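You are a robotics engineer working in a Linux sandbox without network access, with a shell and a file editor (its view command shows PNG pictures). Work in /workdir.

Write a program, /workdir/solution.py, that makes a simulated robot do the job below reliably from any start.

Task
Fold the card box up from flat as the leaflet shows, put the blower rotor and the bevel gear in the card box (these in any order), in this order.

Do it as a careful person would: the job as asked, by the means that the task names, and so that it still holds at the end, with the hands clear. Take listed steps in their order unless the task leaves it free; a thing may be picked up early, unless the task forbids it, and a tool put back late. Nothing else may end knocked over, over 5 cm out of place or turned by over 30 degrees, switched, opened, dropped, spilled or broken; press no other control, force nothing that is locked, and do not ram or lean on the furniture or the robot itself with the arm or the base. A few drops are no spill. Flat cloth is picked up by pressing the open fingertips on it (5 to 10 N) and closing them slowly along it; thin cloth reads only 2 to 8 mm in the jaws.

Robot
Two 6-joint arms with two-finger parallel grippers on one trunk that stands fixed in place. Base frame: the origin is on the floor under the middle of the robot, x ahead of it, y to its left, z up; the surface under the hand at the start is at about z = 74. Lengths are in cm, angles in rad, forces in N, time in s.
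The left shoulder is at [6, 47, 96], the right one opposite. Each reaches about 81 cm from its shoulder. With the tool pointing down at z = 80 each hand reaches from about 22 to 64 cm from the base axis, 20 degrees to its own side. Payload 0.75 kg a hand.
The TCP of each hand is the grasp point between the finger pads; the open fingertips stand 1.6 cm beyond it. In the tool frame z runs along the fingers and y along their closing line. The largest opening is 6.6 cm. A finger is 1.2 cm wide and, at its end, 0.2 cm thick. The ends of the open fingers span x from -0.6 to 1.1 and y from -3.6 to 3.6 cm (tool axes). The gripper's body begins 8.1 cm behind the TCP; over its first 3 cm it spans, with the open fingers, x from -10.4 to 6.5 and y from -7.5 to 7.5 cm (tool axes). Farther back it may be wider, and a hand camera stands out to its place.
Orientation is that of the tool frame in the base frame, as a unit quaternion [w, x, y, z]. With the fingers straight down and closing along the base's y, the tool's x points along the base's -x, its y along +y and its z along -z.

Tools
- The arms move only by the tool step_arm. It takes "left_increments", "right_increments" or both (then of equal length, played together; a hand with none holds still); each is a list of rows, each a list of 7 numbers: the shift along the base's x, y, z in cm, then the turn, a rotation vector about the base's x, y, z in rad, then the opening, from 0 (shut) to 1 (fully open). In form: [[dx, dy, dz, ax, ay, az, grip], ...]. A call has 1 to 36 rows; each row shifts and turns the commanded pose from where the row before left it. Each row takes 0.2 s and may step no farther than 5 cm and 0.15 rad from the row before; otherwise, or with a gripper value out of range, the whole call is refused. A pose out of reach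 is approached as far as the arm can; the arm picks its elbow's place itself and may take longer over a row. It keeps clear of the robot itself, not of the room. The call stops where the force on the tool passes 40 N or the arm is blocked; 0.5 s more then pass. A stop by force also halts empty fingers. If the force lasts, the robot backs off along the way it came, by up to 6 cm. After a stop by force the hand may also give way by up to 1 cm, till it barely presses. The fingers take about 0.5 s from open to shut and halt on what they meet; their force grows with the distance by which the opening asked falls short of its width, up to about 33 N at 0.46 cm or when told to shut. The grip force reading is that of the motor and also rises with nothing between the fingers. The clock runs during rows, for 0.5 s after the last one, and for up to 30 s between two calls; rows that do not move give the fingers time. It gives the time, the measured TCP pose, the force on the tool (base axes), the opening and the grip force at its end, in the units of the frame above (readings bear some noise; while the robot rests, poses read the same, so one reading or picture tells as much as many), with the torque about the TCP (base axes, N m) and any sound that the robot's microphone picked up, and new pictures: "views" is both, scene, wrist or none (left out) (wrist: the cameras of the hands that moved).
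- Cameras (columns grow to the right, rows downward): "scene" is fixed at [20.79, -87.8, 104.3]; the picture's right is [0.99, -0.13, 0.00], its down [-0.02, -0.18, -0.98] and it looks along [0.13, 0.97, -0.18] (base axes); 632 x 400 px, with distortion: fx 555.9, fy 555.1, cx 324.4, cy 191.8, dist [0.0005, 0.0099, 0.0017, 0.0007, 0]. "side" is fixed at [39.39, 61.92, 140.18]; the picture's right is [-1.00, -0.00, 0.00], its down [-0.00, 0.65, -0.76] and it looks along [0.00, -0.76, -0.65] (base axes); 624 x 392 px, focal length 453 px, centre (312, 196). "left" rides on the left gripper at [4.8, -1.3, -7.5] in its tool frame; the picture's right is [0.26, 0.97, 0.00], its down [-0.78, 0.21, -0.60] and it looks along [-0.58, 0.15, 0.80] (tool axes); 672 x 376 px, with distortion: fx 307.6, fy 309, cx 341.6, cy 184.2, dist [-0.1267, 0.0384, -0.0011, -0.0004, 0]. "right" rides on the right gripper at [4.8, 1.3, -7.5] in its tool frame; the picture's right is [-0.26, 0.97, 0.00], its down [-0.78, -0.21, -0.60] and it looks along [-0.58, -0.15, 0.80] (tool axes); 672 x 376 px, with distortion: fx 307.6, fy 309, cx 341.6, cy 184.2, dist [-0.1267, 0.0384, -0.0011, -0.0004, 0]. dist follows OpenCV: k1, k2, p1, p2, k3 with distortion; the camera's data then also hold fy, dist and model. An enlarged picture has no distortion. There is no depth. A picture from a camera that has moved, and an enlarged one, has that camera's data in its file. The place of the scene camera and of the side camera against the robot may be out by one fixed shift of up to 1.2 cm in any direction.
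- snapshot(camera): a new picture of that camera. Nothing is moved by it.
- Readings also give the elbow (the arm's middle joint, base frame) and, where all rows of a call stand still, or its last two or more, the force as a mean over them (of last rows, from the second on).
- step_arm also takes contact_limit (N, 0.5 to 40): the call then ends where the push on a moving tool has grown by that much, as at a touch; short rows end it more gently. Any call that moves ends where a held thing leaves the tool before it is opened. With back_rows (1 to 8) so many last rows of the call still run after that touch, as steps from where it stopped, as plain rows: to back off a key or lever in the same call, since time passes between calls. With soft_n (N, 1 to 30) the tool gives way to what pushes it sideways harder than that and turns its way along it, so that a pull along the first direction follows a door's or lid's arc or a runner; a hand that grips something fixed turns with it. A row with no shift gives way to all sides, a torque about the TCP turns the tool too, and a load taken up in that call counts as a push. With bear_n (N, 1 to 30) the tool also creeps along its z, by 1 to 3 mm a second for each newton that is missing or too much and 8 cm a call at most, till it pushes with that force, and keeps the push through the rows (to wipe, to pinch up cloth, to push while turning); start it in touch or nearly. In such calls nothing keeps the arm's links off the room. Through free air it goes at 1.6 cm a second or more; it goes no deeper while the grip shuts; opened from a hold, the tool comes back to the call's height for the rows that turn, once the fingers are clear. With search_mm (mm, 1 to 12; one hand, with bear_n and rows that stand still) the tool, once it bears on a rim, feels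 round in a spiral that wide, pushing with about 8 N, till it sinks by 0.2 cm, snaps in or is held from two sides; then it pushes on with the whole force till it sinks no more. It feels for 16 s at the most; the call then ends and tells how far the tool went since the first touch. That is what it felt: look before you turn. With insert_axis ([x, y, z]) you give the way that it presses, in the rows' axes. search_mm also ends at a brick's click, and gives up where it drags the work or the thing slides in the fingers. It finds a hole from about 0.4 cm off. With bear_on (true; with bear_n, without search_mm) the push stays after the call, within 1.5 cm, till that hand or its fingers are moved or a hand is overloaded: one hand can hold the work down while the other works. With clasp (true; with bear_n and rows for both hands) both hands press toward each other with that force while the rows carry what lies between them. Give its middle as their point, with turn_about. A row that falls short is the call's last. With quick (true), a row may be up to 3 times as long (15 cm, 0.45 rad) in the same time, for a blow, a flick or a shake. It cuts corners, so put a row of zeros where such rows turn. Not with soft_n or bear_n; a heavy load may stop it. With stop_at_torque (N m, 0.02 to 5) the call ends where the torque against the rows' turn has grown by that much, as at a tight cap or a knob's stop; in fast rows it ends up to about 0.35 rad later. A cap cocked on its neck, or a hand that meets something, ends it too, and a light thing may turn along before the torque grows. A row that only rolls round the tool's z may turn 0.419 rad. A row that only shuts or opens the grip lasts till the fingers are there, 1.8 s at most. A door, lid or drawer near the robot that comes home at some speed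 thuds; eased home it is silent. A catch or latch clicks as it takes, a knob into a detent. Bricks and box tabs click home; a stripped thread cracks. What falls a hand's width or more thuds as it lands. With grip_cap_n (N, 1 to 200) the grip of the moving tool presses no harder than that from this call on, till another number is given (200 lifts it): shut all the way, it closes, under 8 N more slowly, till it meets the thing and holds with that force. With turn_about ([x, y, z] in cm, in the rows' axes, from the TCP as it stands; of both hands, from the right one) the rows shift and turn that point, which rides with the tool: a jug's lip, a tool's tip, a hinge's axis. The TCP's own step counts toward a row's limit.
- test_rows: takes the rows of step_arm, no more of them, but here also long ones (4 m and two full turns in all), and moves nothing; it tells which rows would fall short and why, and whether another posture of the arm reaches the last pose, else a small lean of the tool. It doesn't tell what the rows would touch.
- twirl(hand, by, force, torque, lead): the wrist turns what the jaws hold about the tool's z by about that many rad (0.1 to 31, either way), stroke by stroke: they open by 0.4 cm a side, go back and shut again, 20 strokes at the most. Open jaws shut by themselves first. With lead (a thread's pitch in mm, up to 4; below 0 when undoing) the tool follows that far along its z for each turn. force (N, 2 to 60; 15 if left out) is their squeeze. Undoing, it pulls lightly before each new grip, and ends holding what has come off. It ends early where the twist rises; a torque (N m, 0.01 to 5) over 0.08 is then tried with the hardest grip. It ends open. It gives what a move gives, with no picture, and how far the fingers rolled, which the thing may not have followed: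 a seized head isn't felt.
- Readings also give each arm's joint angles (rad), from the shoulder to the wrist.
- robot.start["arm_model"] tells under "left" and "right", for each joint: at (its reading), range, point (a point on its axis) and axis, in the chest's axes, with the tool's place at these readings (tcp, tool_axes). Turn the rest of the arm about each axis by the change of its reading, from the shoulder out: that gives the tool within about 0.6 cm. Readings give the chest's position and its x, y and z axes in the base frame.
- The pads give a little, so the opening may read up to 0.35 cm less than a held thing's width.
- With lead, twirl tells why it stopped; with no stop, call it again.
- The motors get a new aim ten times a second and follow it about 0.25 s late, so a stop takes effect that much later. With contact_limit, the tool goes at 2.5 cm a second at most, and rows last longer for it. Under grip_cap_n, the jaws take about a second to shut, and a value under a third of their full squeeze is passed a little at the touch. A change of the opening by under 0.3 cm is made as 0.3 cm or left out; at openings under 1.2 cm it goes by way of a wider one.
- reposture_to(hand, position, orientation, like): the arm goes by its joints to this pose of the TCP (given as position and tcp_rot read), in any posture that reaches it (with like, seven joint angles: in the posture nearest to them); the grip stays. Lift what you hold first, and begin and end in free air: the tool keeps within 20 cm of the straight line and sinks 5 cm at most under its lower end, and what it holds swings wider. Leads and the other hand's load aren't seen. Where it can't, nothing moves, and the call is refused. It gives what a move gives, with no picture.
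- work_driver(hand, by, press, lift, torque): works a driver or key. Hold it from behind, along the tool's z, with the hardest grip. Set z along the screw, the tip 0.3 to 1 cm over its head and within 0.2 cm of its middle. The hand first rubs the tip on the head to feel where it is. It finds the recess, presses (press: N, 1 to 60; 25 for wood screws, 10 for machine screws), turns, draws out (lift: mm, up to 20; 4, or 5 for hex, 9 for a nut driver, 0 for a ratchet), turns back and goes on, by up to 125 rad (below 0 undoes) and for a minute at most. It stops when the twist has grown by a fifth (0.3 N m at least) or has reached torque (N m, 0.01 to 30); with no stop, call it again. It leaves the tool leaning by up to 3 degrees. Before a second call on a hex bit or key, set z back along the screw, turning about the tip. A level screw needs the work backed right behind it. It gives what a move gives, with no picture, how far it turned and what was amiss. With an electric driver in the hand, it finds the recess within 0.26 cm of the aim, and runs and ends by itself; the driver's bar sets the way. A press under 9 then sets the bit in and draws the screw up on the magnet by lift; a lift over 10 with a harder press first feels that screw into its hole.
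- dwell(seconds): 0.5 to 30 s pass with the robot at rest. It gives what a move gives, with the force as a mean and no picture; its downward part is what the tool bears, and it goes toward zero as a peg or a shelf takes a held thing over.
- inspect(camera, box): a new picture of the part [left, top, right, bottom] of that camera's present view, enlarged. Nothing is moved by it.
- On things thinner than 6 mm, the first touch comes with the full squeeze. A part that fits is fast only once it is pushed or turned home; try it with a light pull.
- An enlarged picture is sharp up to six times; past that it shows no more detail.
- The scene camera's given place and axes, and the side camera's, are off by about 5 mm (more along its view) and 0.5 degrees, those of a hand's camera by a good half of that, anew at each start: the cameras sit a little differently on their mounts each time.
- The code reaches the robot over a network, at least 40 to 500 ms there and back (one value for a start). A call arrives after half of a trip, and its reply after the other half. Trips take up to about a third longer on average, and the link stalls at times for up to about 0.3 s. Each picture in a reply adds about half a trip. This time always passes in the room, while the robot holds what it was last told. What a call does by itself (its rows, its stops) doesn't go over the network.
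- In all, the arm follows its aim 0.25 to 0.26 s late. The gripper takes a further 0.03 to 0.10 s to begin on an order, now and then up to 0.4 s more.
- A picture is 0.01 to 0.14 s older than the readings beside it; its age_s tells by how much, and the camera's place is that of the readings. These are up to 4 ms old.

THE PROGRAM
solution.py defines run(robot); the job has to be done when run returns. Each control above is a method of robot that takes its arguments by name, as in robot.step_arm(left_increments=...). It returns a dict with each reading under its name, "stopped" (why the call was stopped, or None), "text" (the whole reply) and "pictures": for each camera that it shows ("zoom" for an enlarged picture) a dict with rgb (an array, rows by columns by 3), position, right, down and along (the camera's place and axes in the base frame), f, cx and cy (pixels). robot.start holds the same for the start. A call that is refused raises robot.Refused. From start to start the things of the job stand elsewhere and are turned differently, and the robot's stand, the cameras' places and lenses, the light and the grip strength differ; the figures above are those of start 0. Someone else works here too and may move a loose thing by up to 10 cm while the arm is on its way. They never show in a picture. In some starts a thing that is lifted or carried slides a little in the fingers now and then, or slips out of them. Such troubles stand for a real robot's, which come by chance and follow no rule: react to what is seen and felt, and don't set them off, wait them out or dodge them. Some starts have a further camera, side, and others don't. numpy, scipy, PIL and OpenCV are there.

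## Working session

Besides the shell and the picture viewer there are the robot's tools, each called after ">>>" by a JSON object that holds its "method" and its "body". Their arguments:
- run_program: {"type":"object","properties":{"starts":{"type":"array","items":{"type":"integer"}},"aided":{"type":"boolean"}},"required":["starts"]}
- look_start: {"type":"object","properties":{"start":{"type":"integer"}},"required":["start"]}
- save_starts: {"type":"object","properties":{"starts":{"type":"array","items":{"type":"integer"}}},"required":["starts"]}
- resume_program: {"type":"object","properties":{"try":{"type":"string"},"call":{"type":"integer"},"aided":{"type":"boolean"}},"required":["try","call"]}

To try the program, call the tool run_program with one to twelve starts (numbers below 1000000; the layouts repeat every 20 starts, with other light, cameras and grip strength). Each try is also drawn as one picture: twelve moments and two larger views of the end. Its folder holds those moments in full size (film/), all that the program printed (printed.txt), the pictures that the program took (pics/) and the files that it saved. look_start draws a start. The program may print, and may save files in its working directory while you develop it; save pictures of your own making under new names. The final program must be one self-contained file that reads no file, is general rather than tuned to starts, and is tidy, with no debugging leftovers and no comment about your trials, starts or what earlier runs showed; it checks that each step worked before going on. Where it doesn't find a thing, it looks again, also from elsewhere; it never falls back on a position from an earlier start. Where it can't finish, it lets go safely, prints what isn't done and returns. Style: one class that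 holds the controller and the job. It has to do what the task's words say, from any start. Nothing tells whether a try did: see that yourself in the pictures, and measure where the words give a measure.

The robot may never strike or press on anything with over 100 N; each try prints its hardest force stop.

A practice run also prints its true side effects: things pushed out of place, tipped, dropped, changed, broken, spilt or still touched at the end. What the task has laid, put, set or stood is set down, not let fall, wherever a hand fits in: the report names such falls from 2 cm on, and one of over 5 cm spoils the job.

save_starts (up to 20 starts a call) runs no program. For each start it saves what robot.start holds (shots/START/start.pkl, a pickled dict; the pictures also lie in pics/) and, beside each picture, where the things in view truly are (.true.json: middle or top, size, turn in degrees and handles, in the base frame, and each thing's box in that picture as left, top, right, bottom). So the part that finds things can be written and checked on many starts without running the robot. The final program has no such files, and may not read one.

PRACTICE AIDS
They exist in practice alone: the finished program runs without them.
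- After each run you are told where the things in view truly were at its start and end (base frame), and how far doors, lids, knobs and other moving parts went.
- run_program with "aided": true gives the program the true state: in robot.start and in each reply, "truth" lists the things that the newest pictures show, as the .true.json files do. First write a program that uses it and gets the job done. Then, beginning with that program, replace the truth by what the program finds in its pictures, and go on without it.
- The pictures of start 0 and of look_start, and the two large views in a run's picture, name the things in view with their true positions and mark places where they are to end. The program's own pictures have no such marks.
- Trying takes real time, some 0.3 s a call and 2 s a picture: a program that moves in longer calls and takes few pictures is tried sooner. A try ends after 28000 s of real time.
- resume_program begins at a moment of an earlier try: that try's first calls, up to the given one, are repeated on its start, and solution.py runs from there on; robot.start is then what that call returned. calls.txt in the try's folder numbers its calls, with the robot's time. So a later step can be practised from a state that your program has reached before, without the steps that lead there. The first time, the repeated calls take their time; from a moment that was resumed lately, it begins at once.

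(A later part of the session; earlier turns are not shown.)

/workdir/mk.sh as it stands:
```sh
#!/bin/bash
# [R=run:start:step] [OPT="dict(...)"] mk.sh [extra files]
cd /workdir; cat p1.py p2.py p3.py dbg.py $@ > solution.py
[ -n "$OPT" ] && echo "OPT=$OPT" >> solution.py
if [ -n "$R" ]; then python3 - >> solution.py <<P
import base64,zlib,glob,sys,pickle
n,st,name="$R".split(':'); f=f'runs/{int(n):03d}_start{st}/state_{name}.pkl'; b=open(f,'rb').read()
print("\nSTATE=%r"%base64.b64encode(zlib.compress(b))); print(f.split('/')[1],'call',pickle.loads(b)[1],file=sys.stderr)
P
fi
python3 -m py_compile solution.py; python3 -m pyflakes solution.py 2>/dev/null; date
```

```bash
cd /workdir && sed -n 471,960p p3.py
```

```text
        self.withdraw(other(hand), 22)
        choice = self.first_reachable(hand, [spot, spot + 9 * EZ], [(90 * s, side, lean * s) for lean in range(18, 35, 4)])
        self.travel(hand, self.world(spot + [-2 * side, 0, 9]), self.tool(*choice), 1)
        self.look(hand, (1, 1, 3), {index: 2 for index in map(wall, WALLS) if self.angles[index] > 10})
        axes = self.tool(*choice)
        self.pinching = hand, side
        self.move(**{hand: [(self.world(spot) - 5 * axes[:, 2], axes, 0.6), (self.world(spot),)]})
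        self.move(rebase=False, grip_cap_n=200, **{hand: [(None, None, 0), ()]})
        self.anchor(hand)
        self.show(hand, 'pinched')  #D
        if self.opening(hand) < 0.08:
            raise RuntimeError("the fingers missed the wall")

    def carry(self, hand, goal):
        """Slide and turn the box to this pose, round the tray's corner, by the wall that the hand pinches; then keep it down."""
        if np.linalg.norm((goal - self.box) * [1, 1, 0.3]) > 1.7:
            (point, axes), spot, frame = self.target(hand), self.local(self.pose(hand)[0]), self.frame()
            corner = np.r_[self.box[0], goal[1:]] if goal[1] > self.box[1] else np.r_[goal[0], self.box[1], goal[2]]
            way = [(None, None, None, NO_PUSH)]
            for self.box in corner, np.array(goal, float):
                way.append((np.r_[self.world(spot)[:2], point[2]], self.frame() @ frame.T @ axes))
            self.move(speed=1.5, spin=0.06, rebase=False, **{hand: way})
        self.go(hand, push=-7 * EZ, rebase=False)
        self.show(hand, 'carried')  #D

    def straighten(self, x):
        """Take a partly folded box by its back wall and set it straight in front of the robot, at this x."""
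        self.pinch_wall("left")
        self.carry("left", self.station(x))
        self.view_end(1, 0, {})

    # ---- The long walls ----

    def wall_tool(self, side, points, yaw, lean_x, lean_y):
        return self.first_reachable("left", points, [(yaw - less, lean_x * side, lean_y + more) for more in (0, 10) for less in (0, 10, 20)])

    def open_wall(self, side):
        """Catch a flat wall's edge with a finger's lowest corner and turn it up, so that it springs back to a gap over the table."""
        self.hold((0.5 * side, -13.5), grip=1)
        choice = self.wall_tool(side, [[10.2 * side, -9.3, 1], [6 * side, -9.3, 4], [11 * side, -9.3, 7]], 90 + 13 * side, 7, 8)

        def at(radius, height):
            return self.by_finger([(6.65 + radius) * side, -9.3, height], self.tool(*choice), side * EX)

        self.travel("left", at(WALL_LENGTH - 1, 8), self.tool(*choice), 1, 9)
        self.look("left", (1, 1, 3), {wall(side): 2}, [{}, {wall(side): 22}][:self.tries["open_wall", side]])
        if self.angles[wall(side)] > 12:
            return
        self.angles[wall(side)] = 0
        axes, inward = self.tool(*choice), self.frame() @ [-side, -0.3, 0]  # toward the holding hand, so that the card does not turn
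        self.go("left", at(WALL_LENGTH + 0.45, 3), axes)
        self.settle("left", at(WALL_LENGTH + 0.45, 0.6), axes)
        self.move(rebase=False, left=[(at(WALL_LENGTH + 0.45, 0), axes), (None, None, None, -7 * EZ)])
        floor = (self.pose("left")[0] - at(0, 0))[2]
        self.show('left', 'down %.2f' % floor)  #D
        way = [(at(WALL_LENGTH, floor), None, None, n * inward - d * EZ) for n, d in ((4, 8), (8, 8), (9, 6), (9, 3.5), (9, 1))]
        for a in (2, 5, 9, 14, 20, 26, 32, 38, 44, 50, 56):
            radial, tangent = inward * cos(a) - EZ * sin(a), inward * sin(a) + EZ * cos(a)
            way.append((at(WALL_LENGTH * cos(a), floor + WALL_LENGTH * sin(a)), None, None,
                        9 * min(1, 1.35 - a / 80) * radial + 3 * min(a / 10, 1) * tangent))
        for step in way:
            self.move(rebase=False, left=[step], right=[self.brace(0.65 * step[3])])
            self.miss('left')  #D
        self.move(rebase=False, right=[self.brace()],
                  left=[(at(WALL_LENGTH + 1, WALL_LENGTH * sin(56)), None, None, NO_PUSH), (at(WALL_LENGTH + 1.5, 7),)])
        self.aim["left"] = self.read("left")
        self.look("left", (0.7, 0.7, 3), {wall(side): 8}, [{wall(side): a} for a in (2, 14, 26)])
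        if self.angles[wall(side)] < 10:
            self.angles[wall(side)] = min(self.angles[wall(side)], 2)

    def raise_wall(self, side):
        """Put one finger under a wall's raised edge and carry the wall well past upright, from where it springs back."""
        index, peak = wall(side), 149 - 2 * side
        self.hold((-1.2 * side, -9.2))
        choice = self.wall_tool(side, [[10.5 * side, -2.5, 1], [3 * side, -2.5, 6], [-1.5 * side, -2.5, 2]], 90, 12.5 + 1.5 * side, 12)

        def carrying(a, gap=-0.25):
            if a > 75:
                radius, height = (WALL_LENGTH - 1.35) * cos(a) + 0.15 * sin(a), (WALL_LENGTH - 1.35) * sin(a) - 0.15 * cos(a)
            else:
                below = min(1.35, WALL_LENGTH * sin(a) - 0.15)
                radius, height = WALL_LENGTH * cos(a) - below * 0.25 + gap, WALL_LENGTH * sin(a) - below
            return self.by_finger([(6.65 + radius) * side, -2.5, HALF_CARD + height], self.tool(*choice), side * EX)

        def bend(angles, shares):
            inward, held = self.frame() @ [-side, -0.45, 0], self.pose("right")[0]
            pushes = [share * (WALL_MOMENT / (WALL_LENGTH - 1.35 * (a > 75)) * (EZ * cos(a) + inward * sin(a)) + 3 * max(cos(1.3 * a), 0) * inward)
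                      for a, share in zip(angles, shares)]
            self.move(speed=1.2, rebase=False, left=[(carrying(a), None, None, push) for a, push in zip(angles, pushes)],
                      right=[self.brace(0.7 * push) for push in pushes])
            self.box[:2] += (self.pose("right")[0] - held)[:2]
            self.miss('left')  #D

        self.travel("left", carrying(self.angles[index], 0.8) + 7 * EZ, self.tool(*choice), 1, 7)
        self.look("left", loose={index: 3}, guesses=[{}, {index: 1}][:self.tries["raise_wall", side]])
        start = self.angles[index]
        if not 10 < start < UPRIGHT:
            return
        gap = np.interp(start, (30, 70), (1.0, 1.8))
        self.go("left", carrying(start, gap + 0.8) + 3.2 * EZ, self.tool(*choice))
        self.look("left", (0.5, 0.5, 0.5))
        self.settle("left", carrying(start, gap), self.tool(*choice))
        self.show('left', 'beside')  #D
        for part in np.array_split(np.linspace(start, peak, 18), 6):
            bend(part, np.minimum((part - start) / 20, 1))
        self.keep(14)
        self.miss('left')  #D
        bend(np.linspace(peak, 89, 7), np.linspace(0.8, 0, 7))
        self.move(left=[(carrying(75, 1), None, None, NO_PUSH), (carrying(75, 1) + 4 * EZ,), (self.world([0, 1, 13]),)])
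        ears = [ear(side, end) for end in (-1, 1)]
        self.look("left", (1, 1, 4), {index: 6, **dict.fromkeys(ears, 3)}, [{}, {index: 60}, {index: 85, **dict.fromkeys(ears, -10)}])

    def square_walls(self, end):
        """Set the long walls, which sag outward as their ears are folded, upright again: one hand pinches, the other pushes."""
        hand, holder = hand_at(end), hand_at(-end)
        self.pinch_wall(holder)
        self.carry(holder, self.station())
        self.view_end(end, -1, {wall(side): 4 for side in WALLS})
        axes = self.tool(*self.first_reachable(hand, [[-3, 7 * end, 3], [-6, 7 * end, 9]], [(90 * end, 0, lean * end) for lean in range(18, 40, 3)]))
        start, stop = (self.by_finger([x, 7 * end, 4], axes, -EX) for x in (-9.2, -6.75))
        self.travel(hand, start, axes, 1, 9)
        self.go(hand, stop, push=1.5 * self.frame() @ EX, speed=1, rebase=False)
        self.keep(1)
        self.miss(hand)  #D
        self.move(**{hand: [((start + stop) / 2, None, None, NO_PUSH), (start + 5 * EZ,)]})
        self.angles, self.squared = self.changed({wall(side): 86 for side in WALLS}), True

    # ---- The ears ----

    def pressable(self, end):
        """Whether the hand at the other end can hold the box by pressing on its floor."""
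        return end > 0 and ear(-1, -1) not in self.tucked

    def fold_ear(self, side, end, peak=136):
        """Push an ear round its crease with one fingertip, low down and near its end, so that its wall stays put."""
        hand, index = hand_at(end), ear(side, end)
        if self.pressable(end):
            self.hold((1.2, -9.2))
        else:
            self.pinch_wall(other(hand))
            self.carry(other(hand), self.station((NEAR if side > 0 else FAR) - 1.2))
        self.view_end(end, side, {wall(1): 4, wall(-1): 4, ear(1, end): 5, ear(-1, end): 5})

        def arc(angle):
            reach = np.interp(angle, (0, 70), (5.0, 4.35))  # the way rises a little, or the ear's end digs into the floor
            return self.on_panel(index, [8.2 * side, (10.5 + reach) * end, 0], {index: angle, wall(side): 83 - 2 * side})

        def at(angle, opening, newtons):
            axes = self.tool(choice[0], side * np.interp(angle, (20, 110), (8, -12)), *choice[2:])
            push = newtons * self.frame() @ unit(arc(angle + 1) - arc(angle))
            return self.by_finger(arc(angle), axes, side * EX, opening), axes, opening / OPEN, push

        def ahead(angle):
            return at(angle, np.interp(angle, (-28, 0, 50, 86, 116), (OPEN, 5, 3.3, 3.3, 0)), 2 * (angle > -10))

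        swings = [(lean, (lean - 12) * (side < 0)) for lean in range(12, 41, 4)]
        choice = self.first_reachable(hand, [arc(90), arc(peak) + [0.6, -end, 0]],
                                      [((90 - swing) * end, -12 * side, lean * end, swing * end) for lean, swing in swings])
        top = self.on_panel(index, [12.9 * side, 15.5 * end, 0], {index: min(self.angles[index], -15)})
        axes = ahead(-28)[1]
        beyond, beside = (self.by_finger([top[0] + 1.5 * side, y * end, 1.7], axes, side * EX) for y in (18.3, 15.5))
        self.fold = end, side, {wall(side): 4, index: 8}, [{index: a} for a in (85, 45, -10)]
        self.tucked, self.squared = self.tucked - {index}, False
        self.travel(hand, beyond + 5 * EZ, axes, 1)
        self.move(speed=2, **{hand: [(beyond,), (beside,)]})
        for part in np.array_split(np.linspace(-16, peak, 16), 4):
            self.move(rebase=False, **{hand: [ahead(a) for a in part]})
            self.miss(hand)  #D
        went_round = np.linalg.norm(self.pose(hand)[0] - self.target(hand)[0]) < 2
        self.keep(10)
        self.move(**{hand: [at(a, 1.5 * (a < 70), 0) for a in np.linspace(peak - 15, 65, 5)]})
        if went_round:
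            self.tucked.add(index)
        self.judge()

    # ---- The end walls ----

    def crease_flap(self, end):
        """Lift the box a little by its wall, put a finger under an end flap, raise the flap and bend its top over."""
        hand, holder, choice = hand_at(end), hand_at(-end), (0, 0, 35 * end)
        self.pinch_wall(holder)
        self.carry(holder, self.station())
        held = self.target(holder)[0]

        def at(point):
            return self.by_finger(point + 3 * EX, self.tool(*choice), end * EY), self.tool(*choice), 1

        def carrying(rise, roll):
            slope = max(rise + roll, 55)
            return self.on_flap(end, rise, roll, 23.77) - 2 * np.array([0, end * cos(slope), sin(slope)])

        def bend(states, newtons, shift=0.0):
            way, back, grip = [], [], self.target(holder)[0]
            for k, state in enumerate(states, 1):
                self.box[1] += shift / len(states)
                push = newtons * self.frame() @ unit(carrying(*np.add(state, 1)) - carrying(*state))
                way.append((*at(carrying(*state)), push))
                back.append((grip + shift * k / len(states) * EY, None, None, -7 * EZ - 0.8 * push * [1, 1, 0]))
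            self.move(speed=1.5, rebase=False, **{hand: way, holder: back})
            self.miss(hand)  #D

        self.view_end(*flap_view(end, self.angles[outer(end):][:3]))
        edge = self.on_panel(outer(end) + 2, [0, 23.77 * end, 0], {})
        lift = max(5 - edge[2], 0)
        outside, under = (edge + [0, y * end, lift - 2.8] for y in (1.7, -1.6))
        self.travel(hand, *at(outside + [0, -3 * end, 7]), 10)
        self.look(hand, (0.7, 1, 1))
        self.go(hand, *at(outside + [0, 0.5 * end, 6]))
        self.fold = flap_view(end, CREASED, (18, 3, 0), FLAT)
        self.go(holder, held + lift * EZ, push=NO_PUSH, speed=1.5)
        self.show(holder, 'lifted')  #D
        self.go(hand, *at(outside), speed=2)
        self.go(hand, *at(under), speed=1)
        self.miss(hand)  #D
        steps = np.linspace(0, 1, 9)[1:]
        self.move(rebase=False, **{hand: [(*at(under + t * (carrying(30, 0) - under)), 1.5 * t * EZ) for t in steps],
                                   holder: [(held + lift * (1 - t) * EZ, None, None, -7 * t * EZ) for t in steps]})
        self.miss(hand)  #D
        bend(((38, 4), (48, 8)), 2.5)
        guesses = [(self.box, flap(end, *guess)) for guess in ((50, 8, 7), FLAT)]
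        if self.match(self.hand_view(hand), guesses, (0.7, 0.7, 2), flap(end, 6, 5, 5)).angles[outer(end)] < 25:
            if self.tries["crease_flap", end] % 2 == 0:
                self.tucked -= {ear(side, end) for side in WALLS}  # an ear that stands out keeps the flap down
            raise RuntimeError("the flap has not come up")
        bend(((58, 13), (68, 20)), 2.5, self.station(raised=True)[1] - self.box[1])
        bend(((78, 30), (85, 43), (88, 58), (88, 72)), 2.5)
        self.keep(5)
        bend(((78, 62), (64, 50), (50, 38), (42, 28)), 0)
        self.go(hand, self.world([0, 17 * end, 15]))
        self.judge()

    def roll_flap(self, end):
        """Bring an end flap over the ears and down inside them, and lock its tabs."""
        hand, holder = hand_at(end), hand_at(-end)
        self.pinch_wall(holder, WALLS[self.tries["roll_flap", end] % 2 == 0])  # the ear of a sagging wall keeps the tabs out
        self.carry(holder, self.station())
        self.view_end(*flap_view(end, self.angles[outer(end):][:3]))
        choice = self.first_reachable(hand, [[0, 8 * end, 7], [0, 9 * end, 0]], [(0, 0, lean * end) for lean in (3, 6)])
        self.travel(hand, self.world([0, 13 * end, 14.5]), self.tool(*choice), 1, 15)
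        self.look(hand, (0.7, 1, 1))
        self.fold = flap_view(end, ROLLED, HALF_ROLLED, CREASED)
        if self.angles[outer(end)] < 75:
            self.clicks[end] = 0
            self.turn_in(end, self.tool(*choice))
        else:
            self.go(hand, self.world([0, 10.2 * end, 8]), None, 0.7)
        self.pinch_tabs(end, self.tool(*choice))
        if self.clicks[end] >= 2:
            self.fold = flap_view(end, ROLLED)
        self.judge()
        if self.angles[outer(end)] < 75:
            return
        self.fold = flap_view(end, ROLLED, HALF_ROLLED)
        self.press_top(end)
        if self.clicks[end] or self.tries["roll_flap", end] > 3:
            self.locked.add(end)
            self.angles, self.fold = self.changed({**flap(end, *ROLLED), ear(1, end): 90, ear(-1, end): 90}), None

    def turn_in(self, end, axes):
        """Push a flap's last panel over and down with the inner finger. One that has sprung back is first raised by the outer finger."""
        hand, (rise, *roll) = hand_at(end), self.angles[outer(end):][:3]

        def at(point, opening=OPEN):
            return self.by_finger(point, axes, -end * EY, opening), axes, opening / OPEN

        def face(rise, roll):
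            return self.on_flap(end, rise, roll, 22.0)

        def pushing(rise, roll):
            opening = OPEN if roll < 105 else np.interp(roll, (105, 170), (12.5, 11.3)) - face(rise, roll)[1] * end
            return (*at(face(rise, roll), min(opening, OPEN)), 4 * self.frame() @ unit(face(rise, roll + 1) - face(rise, roll)))

        def backing(y, share=0.0):
            leaning, opening = self.tool(0, 0, (35 - 30 * share) * end), OPEN - 2.5 * share
            return self.by_finger([0, y * end, 3.8], leaning, end * EY, opening), leaning, opening / OPEN

        if sum(roll) < 70:
            edge = self.on_panel(outer(end) + 2, [0, 23.77 * end, HALF_CARD], {})
            outside = np.array([0, (max(edge[1] * end, 14) + 1.8) * end, edge[2] - 1.6])
            self.travel(hand, *at(outside), 14.5)
            parts = [[pushing(*state) for state in states] for states in
                     (((55, 50), (63, 64), (70, 78), (78, 88)), ((83, 96), (86, 104), (87, 114), (87, 124), (87, 134)))]
        else:
            self.travel(hand, *backing(12.8 + 6.3 * cos(rise)), 14.5)
            parts = [[(*backing(11.7), -3 * end * self.frame() @ EY)], [backing(11.7, share) for share in np.linspace(0.2, 1, 5)]]
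        for part in parts + [[pushing(88, roll) for roll in (144, 154, 164)]]:
            self.move(speed=1.0, rebase=False, **{hand: part})
            self.miss(hand)  #D

    def pinch_tabs(self, end, axes):
        """Pinch an end wall low down till it is shut, then drag its inner side down so that the tabs drop into their slots."""
        hand, drags = hand_at(end), 0
        for x in (0, -3, 3, 0, -2, 2):
            self.go(hand, self.world([x, 10.3 * end, 1.4]), axes, 3.6 / OPEN, NO_PUSH, speed=1.5, grip_cap_n=200)
            self.move(rebase=False, **{hand: [(None, None, 0), (), (), ()]})
            self.show(hand, 'shut')  #D
            self.anchor(hand)
            middle = self.pose(hand)[0]
            if self.opening(hand) < 1.25:
                self.move(rebase=False, grip_cap_n=10, **{hand: [(), (None, None, None, -10 * EZ), (middle - 0.4 * EZ,), ()]})
                self.show(hand, 'down')  #D
                self.anchor(hand)
                drags += 1
            self.move(**{hand: [(None, None, None, -2 * EZ), (), (None, None, 3.6 / OPEN), (), (), (middle, None, None, NO_PUSH)]})
            if self.clicks[end] >= 2 or drags == 3:
                break
        self.move(grip_cap_n=200, **{hand: [(None, None, 0.7), (self.world([0, 10.3 * end, 11]),)]})

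    def press_top(self, end):
        """Press firmly on top of an end wall, so that its tabs go right home."""
        hand, top = hand_at(end), np.array([0, 10.35 * end, 6.7])
        axes = self.tool(*self.first_reachable(hand, [top - EZ, top + 4 * EZ], [(yaw * end, 0, lean * end) for yaw in (90, 75, 60) for lean in (4, 8)]))
        self.go(hand, self.world(top + 2.5 * EZ), axes, 0)
        self.settle(hand, self.world(top + 0.8 * EZ), axes)
        self.bear(16, hand)
        self.show(hand, 'top')  #D
        while self.force(hand)[2] < FIRM and self.push[hand][2] > -30:
            self.go(hand, push=self.push[hand] - 4 * EZ, rebase=False)
            self.anchor(hand, EZ)
            self.show(hand, 'top')  #D
        self.move(**{hand: [(None, None, None, NO_PUSH), (self.world(top + 6 * EZ), None, 1)]})

    # ---- The parts ----

    def part_tool(self, name):
        """Tool axes for taking a part and for setting it down; they differ by a turn about the vertical only."""
        spot = [*PLACES[name], 0]
        _, _, lean = self.first_reachable("right", [spot, spot + 10 * EZ], [(-90, 0, -lean) for lean in range(15, 29, 4)])
        place = self.local(self.parts[name]) * [1, 1, 0]
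        swings = (0, 30, 60, 90) if self.parts[name][0] > NEAREST + 3 else (90, 70)
        return self.tool(*self.first_reachable("right", [place, place + 9 * EZ], [(-90, 0, lean, swing) for swing in swings])), lean

    def pick_part(self, name):
        self.withdraw("left", 22)
        axes, self.lean = self.part_tool(name)
        for height in (14, 7, 7):
            aim = self.parts[name] + 1.5 * EZ - (height - 1.5) / -axes[2, 2] * axes[:, 2]
            self.travel("right", aim, axes, 1, 0 if np.linalg.norm(self.pose("right")[0] - aim) < 9 else 14)
            score, place = find_part(self.hand_view("right"), name)
            log(' part', name, score, place, self.T.get(name, {}).get('centre')); self.save_view()  #D
            if score < 0.6:
                raise RuntimeError(f"the {name} is not where it was")
            moved, self.parts[name] = np.linalg.norm(place - self.parts[name]), place
            if height < 10 and moved < 1.2:
                break
        self.go("right", place + 4 * EZ, axes, 6.1 / OPEN)
        self.settle("right", place + 3.6 * EZ, axes)
        self.go("right", place + 0.1 * EZ, speed=1.2)
        touch = self.pose("right")[0]
        self.show('right', 'touch %s' % (touch - place))  #D
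        if touch[2] > TABLE + 1.25:
            raise RuntimeError(f"a finger has landed on something beside the {name}")
        self.go("right", np.r_[place[:2], touch[2] + 0.2])
        self.carried = name
        self.move(grip_cap_n=20, right=[(None, None, 0), (), (), (), (), ()])
        self.show('right', 'gripped %s' % (self.pose('right')[0] - place))  #D
        self.foot = self.pose("right")[0][2] - TABLE
        self.go("right", place + 4 * EZ, speed=1.5)
        self.zoom('side', place, 10)  #D
        if self.opening("right") < 2.5:
            raise RuntimeError(f"the {name} was not caught")

    def place_part(self, name):
        x, y = PLACES[name]
        self.travel("right", self.world([0, -11, 13]), self.tool(-90, 0, self.lean), None, 12)
        self.look("right", (1, 1, 3))
        axes = self.tool(-90, 0, self.lean)
        self.go("right", self.world([x, y, 10]), axes)
        self.go("right", self.world([x, y, self.foot + 1]), speed=1.5)
        if self.opening("right") < 2.5:
            raise RuntimeError(f"the {name} has slipped out")
        self.go("right", self.world([x, y, self.foot - 0.4]), speed=0.5)
        self.show('right', 'set')  #D
        self.carried = None
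        self.move(grip_cap_n=200, right=[(None, None, (self.opening("right") + 1.1) / OPEN), (), ()])
        self.move(speed=2, right=[(self.world([x, y, 10]),), (self.world([x, y - 2, 13]), None, 1)])
        score, place = find_part(self.hand_view("right"), name)
        log(' part', name, score, place, self.T.get(name, {}).get('centre')); self.save_view()  #D
        if score < 0.6 or not self.inside(place):
            raise RuntimeError(f"the {name} is not in the box")
        self.packed.add(name)

    # ---- The whole job ----

    def placing(self, x, slack=1.0):
        """The step that brings the box to this x, if it is not there."""
        off = abs(self.box - self.station(x)) / slack
        if self.angles[wall(1)] < 62:
            return (self.slide_blank,) if (off > [2.5, 2.5, 10]).any() else None
        return (self.straighten, x) if (off > [1.7, 2.5, 9]).any() else None

    def next_step(self):
        """The first step that is not done yet, as a method and its arguments."""
        if self.fold:
            return self.placing(NEAR, 2) or (self.judge,)
        for side in WALLS:
            angle = self.angles[wall(side)]
            if angle < UPRIGHT and max(self.angles[ear(side, end)] for end in (-1, 1)) < 30:
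                return self.placing(NEAR if side > 0 else FAR) or (self.open_wall if angle < 10 else self.raise_wall, side)
        for side, end in EARS:
            if self.angles[ear(side, end)] < 62 or ear(side, end) not in self.tucked:
                return (self.pressable(end) and self.placing(FAR)) or (self.fold_ear, side, end)
        for end in (-1, 1):
            if end not in self.locked:
                flat = self.angles[outer(end):][:3].sum() < 50
                method = self.square_walls if not self.squared else self.crease_flap if flat else self.roll_flap
                return (end > 0 and self.placing(NEAR, 2)) or (method, end)
        for name in PARTS:
            if name not in self.packed:
                return self.placing(NEAR, 2) or (self.place_part if self.carried == name else self.pick_part, name)
        return None

    def work(self):
        """Do step after step. Returns why the job could not be finished, or None."""
        trouble = "a step would not work"
        while True:
            step = self.next_step() if self.seen else (self.survey,)
            if step is None:
                return None
            name = step[0].__name__, *step[1:]
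            self.tries[name] += 1
            if self.tries[name] > {"survey": 24, "straighten": 10}.get(name[0], 6):
                return trouble
            self.mark(step)  #D
            try:
                step[0](*step[1:])
                self.refusals *= name[0] in ("survey", "straighten", "slide_blank")
            except (RuntimeError, self.robot.Refused) as error:
                self.failed(error)  #D
                trouble, self.seen = str(error), False

    def finish(self, trouble):
        """Set down what is still held, take the hands away and say how far the job got."""
        for attempt in range(3):
            try:
                if self.carried and self.opening("right") > 2.5:
                    self.travel("right", self.parts[self.carried] + self.foot * EZ, self.pose("right")[1], None)
                self.carried = None
                self.clear_hands(attempt)
                self.move(**{hand: [(np.array([30, 26 * own_side(hand), TABLE + 24]), DOWN, 1)] for hand in HANDS})
                break
            except (RuntimeError, self.robot.Refused):
                continue
        left = ["the box is not fully folded"] * (len(self.locked) < 2)
        left += [f"the {name} is not in the box" for name in PARTS if name not in self.packed]
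        print(f"Not done: {'; '.join(left)} ({trouble})." if left else "The box is folded and both parts are in it.")


def run(robot):
    job = BoxJob(robot)
    job.finish(job.work())
```

```bash
cd /workdir && cat dbg.py && cat steps.sh sum.sh last.sh && OPT="dict(maxfail=8,maxrep=6,tmax=1800)" ./mk.sh
```

```text
import pickle, traceback
np.set_printoptions(precision=2,suppress=True,linewidth=200,legacy='1.25')
_log=open('log.txt','w')
def log(*a):
    _log.write(' '.join(('%.2f'%b if isinstance(b,float) else str(b)) for b in a)+'\n'); _log.flush()
NAMES=['card box','front wall','back wall','right front ear','left front ear','right back ear','left back ear','right outer wall','right wall top','right inner wall','left outer wall','left wall top','left inner wall']
SHORT='b F B rf lf rb lb Ro Rt Ri Lo Lt Li'.split()
def angs(a): return ' '.join(f'{n}{v:.0f}' for n,v in zip(SHORT,a) if abs(v)>=.5)
def overlay(view,box,angles):
    im=np.clip(255*(np.maximum(view.rgb[:,:,::-1],0)/255.)**.7,0,255).astype(np.uint8).copy()
    pl=place_panels(box,angles); P=np.einsum("nij,nj->ni",pl[0][RIM_PANEL],RIM_POINT)+pl[1][RIM_PANEL]
    for p in project(view,P[::2]):
        if abs(p).max()<2000: cv2.circle(im,tuple(np.int32(p*8)),5,(0,0,255),-1,cv2.LINE_AA,3)
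    panel,points,normal,err=match_edges(view,pl,3)
    for p,e in zip(project(view,points),err): cv2.circle(im,tuple(np.int32(p*8)),9,(0,200,0) if abs(e)<1.5 else (0,255,255),-1,cv2.LINE_AA,3)
    return im
def pack(v): return dict(K=v.K,eye=v.eye,axes=v.axes,pivot=v.pivot,rgb=np.clip(v.rgb,0,255).round().astype(np.uint8),valid=v.valid)
class Stop(Exception): pass
class Job(BoxJob):
    until=None; maxfail=4; maxrep=3; tmax=1100
    def __init__(s,robot):
        s.T={}; s.n=0; s.k=0; s.heard(robot.start); BoxJob.__init__(s,robot)
    def heard(s,r):
        for t in r.get('truth') or []: s.T[t['name'].replace('card box ','')]=t
        odd=[l for l in r['text'].split('\n') if l and not l.startswith(('taken','time_s','left_','right_','chest','left joints','right joints')) and 'it has an f' not in l and l!=getattr(s,'_st',0)]
        for l in odd:
            if l.startswith('stops so far'): s._st=l
        if odd and r is not getattr(getattr(s,'robot',None),'start',r): log('  #',odd)
    def tbox(s): b=s.T['card box']; return np.array([*b['centre'][:2],b['yaw']+90])
    def tang(s): return np.array([0]+[s.T[n]['now'] if n in s.T else np.nan for n in NAMES[1:]])
    def ang(s): return angs(s.tang())+f" box{s.tbox()} t{s.T['card box']['tilt']}" if 'card box' in s.T else ''
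    def show(s,h,tag=''):
        p,R=s.pose(h); z=s.frame().T@R[:,2]
        log('',tag,f"t{s.reading['time_s']:.0f}",h[0],s.local(p).round(1),'F',(s.frame().T@s.force(h)).round(),'op %.1f/%.0f'%(s.opening(h),s.reading[h+'_grasp_force']),'|',s.ang())
    def tl(s,h):
        b=s.tbox() if 'card box' in s.T else s.box
        return (turn(EZ,b[2]).T@(s.pose(h)[0]-[b[0],b[1],TABLE])).round(1)
    def miss(s,h):
        o=other(h); f=lambda v,n=1:'['+' '.join('%.*f'%(n,x) for x in v)+']'
        log('   m'+f(s.frame().T@(s.pose(h)[0]-s.target(h)[0])),f(s.frame().T@s.force(h),0),f(s.tl(h)),'H'+f(s.frame().T@(s.pose(o)[0]-s.target(o)[0])),f(s.frame().T@s.force(o),0),f(s.tl(o)),s.ang())
    def hand_view(s,h):
        s._v=BoxJob.hand_view(s,h); return s._v
    def save_view(s):
        s.n+=1; pickle.dump(dict(views=[pack(s._v)],T=s.T),open(f'look{s.n:03d}.pkl','wb')); cv2.imwrite(f'fit{s.n:03d}.jpg',overlay(s._v,s.box,s.angles))
    def matched(s,view,box_sd,angle_sd,guesses,fits):
        s.n+=1; T='card box' in s.T; h=view.hand; fit=min(fits,key=lambda f:f.cost)
        pickle.dump(dict(views=[pack(view)],hand=h,angles=s.angles,guesses=guesses,box_sd=box_sd,angle_sd=angle_sd,doubt=s.doubt[h],truth=(s.tbox(),s.tang()) if T else None),open(f'look{s.n:03d}.pkl','wb'))
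        w=np.degrees(rotvec(fit.view.twist)).round(1)
        log(f' look{s.n}',h[0],' '.join('%.0f+%.0f/%d'%(1000*f.wrong,1000*(f.cost-f.wrong)+f.edges/2,f.edges) for f in sorted(fits,key=lambda f:f.cost)[:3]),'box',(fit.box-(s.tbox() if T else 0)).round(1),'dz %.2f'%fit.view.offset[2],'w',w,angs(fit.angles))
        cv2.imwrite(f'fit{s.n:03d}.jpg',overlay(fit.view,fit.box,fit.angles))
    def trail(s,rows):
        s._tr=(getattr(s,'_tr',[])+['    ~'+' '.join(f"{k[0]} n{len(v)} d{np.sum(v,0)[:3].round(1)} max{np.abs(np.array(v)[:,:3]).max():.1f} F{s.force(k[:-11]).round()} push{s.push[k[:-11]].round()} at{s.local(s.pose(k[:-11])[0]).round(1)}" for k,v in rows.items())])[-5:]
    def failed(s,e):
        if 'stopped' in str(e): log('\n'.join(s._tr))
        log('FAILED',repr(e),[f.name+':%d'%f.lineno for f in traceback.extract_tb(e.__traceback__)][1:],s.ang()); s.zoom('side',s.world([0,0,3]),28)
        s.nf=getattr(s,'nf',0)+1
        if s.nf>=s.maxfail: raise Stop()
    def zoom(s,cam,p,r=12):
        if cam not in s.robot.start['pictures']: cam='scene'
        c=s.robot.start['pictures'][cam]
        d=np.array(p)-c['position']; z=d@c['along']; u=c['cx']+c['f']*(d@c['right'])/z; v=c['cy']+c['f']*(d@c['down'])/z
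        H,W=c['rgb'].shape[:2]; h=min(c['f']*r/z,H/2-1); w=h*W/H; u=np.clip(u,w,W-w); v=np.clip(v,h,H-h)
        q=s.robot.inspect(camera=cam,box=[int(u-w),int(v-h),int(u+w),int(v+h)]); s.heard(q); s.n+=1
        cv2.imwrite(f'fit{s.n:03d}.jpg',np.clip(255*(q['pictures']['zoom']['rgb'][:,:,::-1]/255.)**.7,0,255).astype(np.uint8)); log(' pic',s.n)
    def mark(s,step):
        s.k+=1; name=step[0].__name__+' '+' '.join(map(str,step[1:]))
        d={k:v for k,v in s.__dict__.items() if k not in('robot','_v','until','maxfail','maxrep','tmax','nf','rep')}; d['reading']={k:v for k,v in s.reading.items() if k!='pictures'}; d['k']=s.k-1
        pickle.dump((d,s.robot.calls,{k:v for k,v in s.robot.start.items() if k!='pictures'},{c:{k:(v if k!='rgb' else np.zeros(v.shape[:2]+(0,))) for k,v in p.items()} for c,p in s.robot.start['pictures'].items()}),open(f'state_{s.k}.pkl','wb'))
        log(f'STEP {s.k}',name,'call',s.robot.calls,'t%.0f'%s.reading['time_s'],'|',s.ang())
        s.rep=getattr(s,'rep',[])+[name]
        if s.until and name.startswith(s.until) or s.reading['time_s']>s.tmax or (s.rep.count(name)>s.maxrep and name!='survey '): raise Stop()
class Counted:
    def __init__(s,robot): s.r=robot; s.calls=0; s.start=robot.start; s.Refused=robot.Refused
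    def __getattr__(s,n):
        def f(**k): s.calls+=1; return getattr(s.r,n)(**k)
        return f
def begin(robot):
    if 'STATE' not in globals(): return Job(robot)
    import base64,zlib
    d,robot.calls,start,pics=pickle.loads(zlib.decompress(base64.b64decode(STATE))); robot.start=dict(start,pictures=pics)
    x=Job.__new__(Job); x.__dict__.update(d); x.robot=robot; return x
def run_(x):
    t=x.work(); x.finish(t); log('END',t,x.ang(),[x.T.get(n,{}).get('centre') for n in PARTS])
def run(robot):
    try:
        x=begin(Counted(robot)); x.__dict__.update(globals().get('OPT',{})); run_(x)
    except Stop: log('stop')
    except Exception: log(traceback.format_exc()[-900:])
#!/bin/bash
# steps.sh run : step list and troubles of each start
cd /workdir
for d in runs/$(printf %03d $1)_start${2:-*}; do echo "== $d"; grep ^STEP $d/log.txt | awk '{printf "%s%s ",$3,($4=="call"?"":$4 ($5=="call"?"":$5))}' | sed 's/open_wall/ow/g; s/raise_wall/rw/g; s/fold_ear/ear/g; s/crease_flap/cf/g; s/roll_flap/rf/g; s/square_walls/sq/g; s/straighten/st/g; s/slide_blank/slide/g; s/pick_part/pick/g; s/place_part/place/g; s/blower//g; s/bevel//g'; echo; grep -E "FAILED|^stop|Error|  #" $d/log.txt | grep -v "heard: a click\|^  # \['heard" | cut -c1-${W:-230}; done
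#!/bin/bash
# sum.sh run [pattern]: short account of each start of a run
cd /workdir; date
for d in runs/$(printf %03d $1)_start*; do echo "== $d"; grep -E "${2:-^STEP|FAILED|^END|Error|^stop|  #|Traceback}" $d/log.txt | cut -c1-${W:-170}; done
#!/bin/bash
# last.sh [cols] [scale] [picture numbers...]
cd /workdir; date; d=${D:-$(ls -d runs/* | tail -1)}; echo $d; cat $d/log.txt | cut -c1-220 | tail -${N:-90}
python3 - $d $@ <<'P'
import sys,glob,cv2,numpy as np
from draw import sheet
d=sys.argv[1]; n=int(sys.argv[2]) if len(sys.argv)>2 else 2; sc=float(sys.argv[3]) if len(sys.argv)>3 else 1
fs=sorted(glob.glob(d+'/fit*.jpg'))
if len(sys.argv)>4: fs=[f for f in fs if int(f[-7:-4]) in map(int,sys.argv[4:])]
ims=[cv2.putText(cv2.imread(f),f[-7:-4],(3,20),0,.7,(255,255,0),2) for f in fs[-12:]]
sheet(ims or [np.zeros((9,9,3),np.uint8)],n,scale=sc)
P
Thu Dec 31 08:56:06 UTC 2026
```

>>> {"method": "run_program", "body": {"starts": [40,41,42,43,44,45,48,49,50,51,52,53], "aided": false}}

```text
start 40: the program ran to its end; ended at 592 s after 374 calls; force stops 0; side effects: none; picture: runs/093_start40/film.png
truly, at the start (base frame, cm): card box middle [35.4, 0.5, 74.1], turned -54.0 degrees; blower rotor middle [32.0, -25.2, 75.7], turned -102.0 degrees; card box inside top [35.7, 0.7, 74.3], turned -54.0 degrees; bevel gear middle [39.9, -26.9, 75.6], turned -102.0 degrees; folded teal t-shirt middle [57.2, -40.0, 79.2], turned -90.0 degrees; order tray middle [35.9, -26.0, 74.6], turned -102.0 degrees; folded teal t-shirt middle [58.3, -40.1, 77.1], turned -89.0 degrees; folded teal t-shirt middle [57.4, -39.8, 75.0], turned -91.0 degrees; card box right front ear middle [35.5, -16.1, 74.1], turned to 0.0 degrees (shut 90.0, open 0.0); card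 box right inner wall middle [47.7, -16.4, 74.1], turned to 0.0 degrees (shut 90.0, open 0.0); card box left outer wall middle [27.1, 11.8, 74.1], turned to 0.0 degrees (shut 90.0, open 0.0); card box left wall top middle [25.0, 14.6, 74.1], turned to 0.0 degrees (shut 90.0, open 0.0); card box left front ear middle [19.6, 5.7, 74.1], turned to 0.0 degrees (shut 90.0, open 0.0); card box right wall top middle [45.7, -13.6, 74.1], turned to 0.0 degrees (shut 90.0, open 0.0); card box left inner wall middle [23.0, 17.4, 74.1], turned to 0.0 degrees (shut 90.0, open 0.0); card box front wall middle [27.5, -5.3, 74.1], turned to 0.0 degrees (shut 90.0, open 0.0)
truly, at the end (base frame, cm): card box middle [32.0, 6.1, 74.1], turned -88.0 degrees; blower rotor middle [32.0, 7.7, 75.6], turned -103.0 degrees; card box inside top [32.4, 6.1, 74.3], turned -88.0 degrees; bevel gear middle [32.1, 2.1, 75.5], turned -101.0 degrees; card box left wall top middle [31.7, 16.6, 80.5], turned to 86.5 degrees (shut 90.0, open 0.0); card box left outer wall middle [31.7, 16.9, 77.3], turned to 89.5 degrees (shut 90.0, open 0.0); card box left inner wall middle [31.7, 16.2, 77.4], turned to 92.8 degrees (shut 90.0, open 0.0); card box left front ear middle [27.9, 16.5, 77.3], turned to 89.6 degrees (shut 90.0, open 0.0); card box left back ear middle [35.5, 16.7, 77.3], turned to 89.6 degrees (shut 90.0, open 0.0); order tray middle [34.3, -25.9, 74.6], turned -103.0 degrees; card box right wall top middle [32.3, -4.4, 80.5], turned to 89.7 degrees (shut 90.0, open 0.0); card box front wall middle [25.2, 5.9, 77.3], turned to 86.9 degrees (shut 90.0, open 0.0); card box right outer wall middle [32.3, -4.8, 77.3], turned to 89.5 degrees (shut 90.0, open 0.0); card box back wall middle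 [38.8, 6.3, 77.3], turned to 87.5 degrees (shut 90.0, open 0.0); card box right front ear middle [28.5, -4.5, 77.3], turned to 89.6 degrees (shut 90.0, open 0.0); card box right inner wall middle [32.3, -4.0, 77.4], turned to 89.7 degrees (shut 90.0, open 0.0)
truly, parts that move: card box right front ear turns from 90 (shut) to 0 (open) degrees: 0 at the start, -27.9 to 151.3 on the way, 89.6 at the end; card box right inner wall turns from 90 (shut) to 0 (open) degrees: 0 at the start, 0 to 110.3 on the way, 89.7 at the end; card box left outer wall turns from 90 (shut) to 0 (open) degrees: 0 at the start, 0 to 90.4 on the way, 89.5 at the end; card box left wall top turns from 90 (shut) to 0 (open) degrees: 0 at the start, 0 to 99.4 on the way, 86.5 at the end; card box left front ear turns from 90 (shut) to 0 (open) degrees: 0 at the start, -27.9 to 146.8 on the way, 89.6 at the end; card box right wall top turns from 90 (shut) to 0 (open) degrees: 0 at the start, 0 to 98.5 on the way, 89.7 at the end; card box left inner wall turns from 90 (shut) to 0 (open) degrees: 0 at the start, -0.1 to 108.9 on the way, 92.8 at the end; card box front wall turns from 90 (shut) to 0 (open) degrees: 0 at the start, 0 to 146.9 on the way, 86.9 at the end
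The box is folded and both parts are in it.

start 41: the program ran to its end; ended at 641 s after 381 calls; force stops 0; side effects: none; picture: runs/093_start41/film.png
truly, at the start (base frame, cm): card box middle [38.7, 23.0, 74.1], turned -101.0 degrees; blower rotor middle [25.9, -7.7, 75.7], turned -149.0 degrees; card box inside top [39.1, 22.9, 74.3], turned -101.0 degrees; bevel gear middle [30.0, -14.5, 75.6], turned -149.0 degrees; card box right inner wall middle [34.8, 2.4, 74.1], turned to 0.0 degrees (shut 90.0, open 0.0); order tray middle [28.0, -11.1, 74.6], turned -149.0 degrees; card box right wall top middle [35.4, 5.8, 74.1], turned to 0.0 degrees (shut 90.0, open 0.0); card box right outer wall middle [36.1, 9.2, 74.1], turned to 0.0 degrees (shut 90.0, open 0.0); card box right back ear middle [45.7, 7.9, 74.1], turned to 0.0 degrees (shut 90.0, open 0.0); card box right front ear middle [26.7, 11.6, 74.1], turned to 0.0 degrees (shut 90.0, open 0.0); card box left front ear middle [31.8, 38.0, 74.1], turned to 0.0 degrees (shut 90.0, open 0.0); card box left outer wall middle [41.4, 36.7, 74.1], turned to 0.0 degrees (shut 90.0, open 0.0); card box front wall middle [29.1, 24.8, 74.1], turned to 0.0 degrees (shut 90.0, open 0.0); folded teal t-shirt middle [52.2, -25.0, 79.2], turned -90.0 degrees; card box left wall top middle [42.1, 40.1, 74.1], turned to 0.0 degrees (shut 90.0, open 0.0); folded teal t-shirt middle [53.3, -25.1, 77.1], turned -89.0 degrees
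truly, at the end (base frame, cm): card box middle [32.3, 12.2, 74.1], turned -89.0 degrees; blower rotor middle [25.9, -7.7, 75.7], turned -149.0 degrees; card box inside top [32.7, 12.2, 74.3], turned -89.0 degrees; bevel gear middle [30.0, -14.5, 75.6], turned -149.0 degrees; card box left wall top middle [32.2, 22.7, 80.5], turned to 87.8 degrees (shut 90.0, open 0.0); card box left front ear middle [28.3, 22.7, 77.3], turned to 89.6 degrees (shut 90.0, open 0.0); card box left outer wall middle [32.2, 23.1, 77.3], turned to 89.5 degrees (shut 90.0, open 0.0); card box left inner wall middle [32.2, 22.4, 77.4], turned to 91.6 degrees (shut 90.0, open 0.0); card box left back ear middle [35.9, 22.8, 77.2], turned to 89.6 degrees (shut 90.0, open 0.0); card box front wall middle [25.5, 12.1, 77.3], turned to 86.5 degrees (shut 90.0, open 0.0); card box back wall middle [39.0, 12.3, 77.3], turned to 88.8 degrees (shut 90.0, open 0.0); order tray middle [28.0, -11.1, 74.6], turned -149.0 degrees; folded teal t-shirt middle [52.2, -25.0, 79.2], turned -90.0 degrees; card box right wall top middle [32.4, 1.7, 80.5], turned to 88.7 degrees (shut 90.0, open 0.0); card box right inner wall middle [32.4, 2.1, 77.4], turned to 90.6 degrees (shut 90.0, open 0.0); folded teal t-shirt middle [53.3, -25.1, 77.1], turned -89.0 degrees
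truly, parts that move: card box right inner wall turns from 90 (shut) to 0 (open) degrees: 0 at the start, 0 to 108.7 on the way, 90.6 at the end; card box right wall top turns from 90 (shut) to 0 (open) degrees: 0 at the start, 0 to 99.2 on the way, 88.7 at the end; card box right outer wall turns from 90 (shut) to 0 (open) degrees: 0 at the start, 0 to 90.4 on the way, 89.5 at the end; card box right back ear turns from 90 (shut) to 0 (open) degrees: 0 at the start, -22.7 to 157.2 on the way, 89.6 at the end; card box right front ear turns from 90 (shut) to 0 (open) degrees: 0 at the start, -38.9 to 142.5 on the way, 89.6 at the end; card box left front ear turns from 90 (shut) to 0 (open) degrees: 0 at the start, -38.9 to 142.3 on the way, 89.6 at the end; card box left outer wall turns from 90 (shut) to 0 (open) degrees: 0 at the start, -0.2 to 90.4 on the way, 89.5 at the end; card box front wall turns from 90 (shut) to 0 (open) degrees: 0 at the start, 0 to 149.5 on the way, 86.5 at the end
Not done: the blower rotor is not in the box; the bevel gear is not in the box (the blower rotor is not where it was).

start 42: the program ran to its end; ended at 596 s after 355 calls; force stops 0; side effects: none; picture: runs/093_start42/film.png
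truly, at the start (base frame, cm): card box middle [41.0, 17.5, 74.1], turned -110.0 degrees; blower rotor middle [34.1, -12.5, 75.7], turned -86.0 degrees; card box inside top [41.3, 17.3, 74.3], turned -110.0 degrees; bevel gear middle [42.1, -11.8, 75.6], turned -86.0 degrees; order tray middle [38.1, -12.2, 74.6], turned -86.0 degrees; card box right inner wall middle [33.8, -2.2, 74.1], turned to 0.0 degrees (shut 90.0, open 0.0); card box right wall top middle [35.0, 1.0, 74.1], turned to 0.0 degrees (shut 90.0, open 0.0); card box front wall middle [31.7, 20.8, 74.1], turned to 0.0 degrees (shut 90.0, open 0.0); card box right front ear middle [27.3, 8.1, 74.1], turned to 0.0 degrees (shut 90.0, open 0.0); card box right outer wall middle [36.2, 4.3, 74.1], turned to 0.0 degrees (shut 90.0, open 0.0); card box right back ear middle [45.4, 1.5, 74.1], turned to 0.0 degrees (shut 90.0, open 0.0); card box left front ear middle [36.5, 33.4, 74.1], turned to 0.0 degrees (shut 90.0, open 0.0); card box back wall middle [50.2, 14.1, 74.1], turned to 0.0 degrees (shut 90.0, open 0.0); card box left outer wall middle [45.8, 30.6, 74.1], turned to 0.0 degrees (shut 90.0, open 0.0); card box left wall top middle [46.9, 33.9, 74.1], turned to 0.0 degrees (shut 90.0, open 0.0); card box left back ear middle [54.7, 26.8, 74.1], turned to 0.0 degrees (shut 90.0, open 0.0)
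truly, at the end (base frame, cm): card box middle [32.1, 5.8, 74.1], turned -90.0 degrees; blower rotor middle [31.8, 7.4, 75.6], turned -84.0 degrees; card box inside top [32.5, 5.8, 74.3], turned -90.0 degrees; bevel gear middle [31.9, 2.3, 75.5], turned -90.0 degrees; card box left wall top middle [32.0, 16.4, 80.5], turned to 86.4 degrees (shut 90.0, open 0.0); card box left outer wall middle [32.0, 16.7, 77.3], turned to 89.5 degrees (shut 90.0, open 0.0); card box left front ear middle [28.2, 16.3, 77.3], turned to 89.6 degrees (shut 90.0, open 0.0); card box left inner wall middle [32.0, 16.0, 77.4], turned to 92.9 degrees (shut 90.0, open 0.0); card box left back ear middle [35.8, 16.4, 77.3], turned to 89.6 degrees (shut 90.0, open 0.0); card box right wall top middle [32.1, -4.7, 80.5], turned to 86.9 degrees (shut 90.0, open 0.0); order tray middle [37.8, -11.9, 74.6], turned -86.0 degrees; card box right outer wall middle [32.1, -5.0, 77.3], turned to 89.5 degrees (shut 90.0, open 0.0); card box front wall middle [25.3, 5.8, 77.3], turned to 87.3 degrees (shut 90.0, open 0.0); card box right front ear middle [28.3, -4.7, 77.3], turned to 89.6 degrees (shut 90.0, open 0.0); card box right inner wall middle [32.1, -4.3, 77.4], turned to 92.4 degrees (shut 90.0, open 0.0); card box right back ear middle [35.9, -4.7, 77.3], turned to 89.6 degrees (shut 90.0, open 0.0)
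truly, parts that move: card box right inner wall turns from 90 (shut) to 0 (open) degrees: 0 at the start, 0 to 108.6 on the way, 92.4 at the end; card box right wall top turns from 90 (shut) to 0 (open) degrees: 0 at the start, 0 to 99.7 on the way, 86.9 at the end; card box front wall turns from 90 (shut) to 0 (open) degrees: 0 at the start, 0 to 147.5 on the way, 87.3 at the end; card box right front ear turns from 90 (shut) to 0 (open) degrees: 0 at the start, -30 to 153.9 on the way, 89.6 at the end; card box right outer wall turns from 90 (shut) to 0 (open) degrees: 0 at the start, -0.2 to 90.5 on the way, 89.5 at the end; card box right back ear turns from 90 (shut) to 0 (open) degrees: 0 at the start, -32.3 to 155.5 on the way, 89.6 at the end; card box left front ear turns from 90 (shut) to 0 (open) degrees: 0 at the start, -30 to 150.5 on the way, 89.6 at the end; card box back wall turns from 90 (shut) to 0 (open) degrees: 0 at the start, 0 to 148 on the way, 87.8 at the end
The box is folded and both parts are in it.

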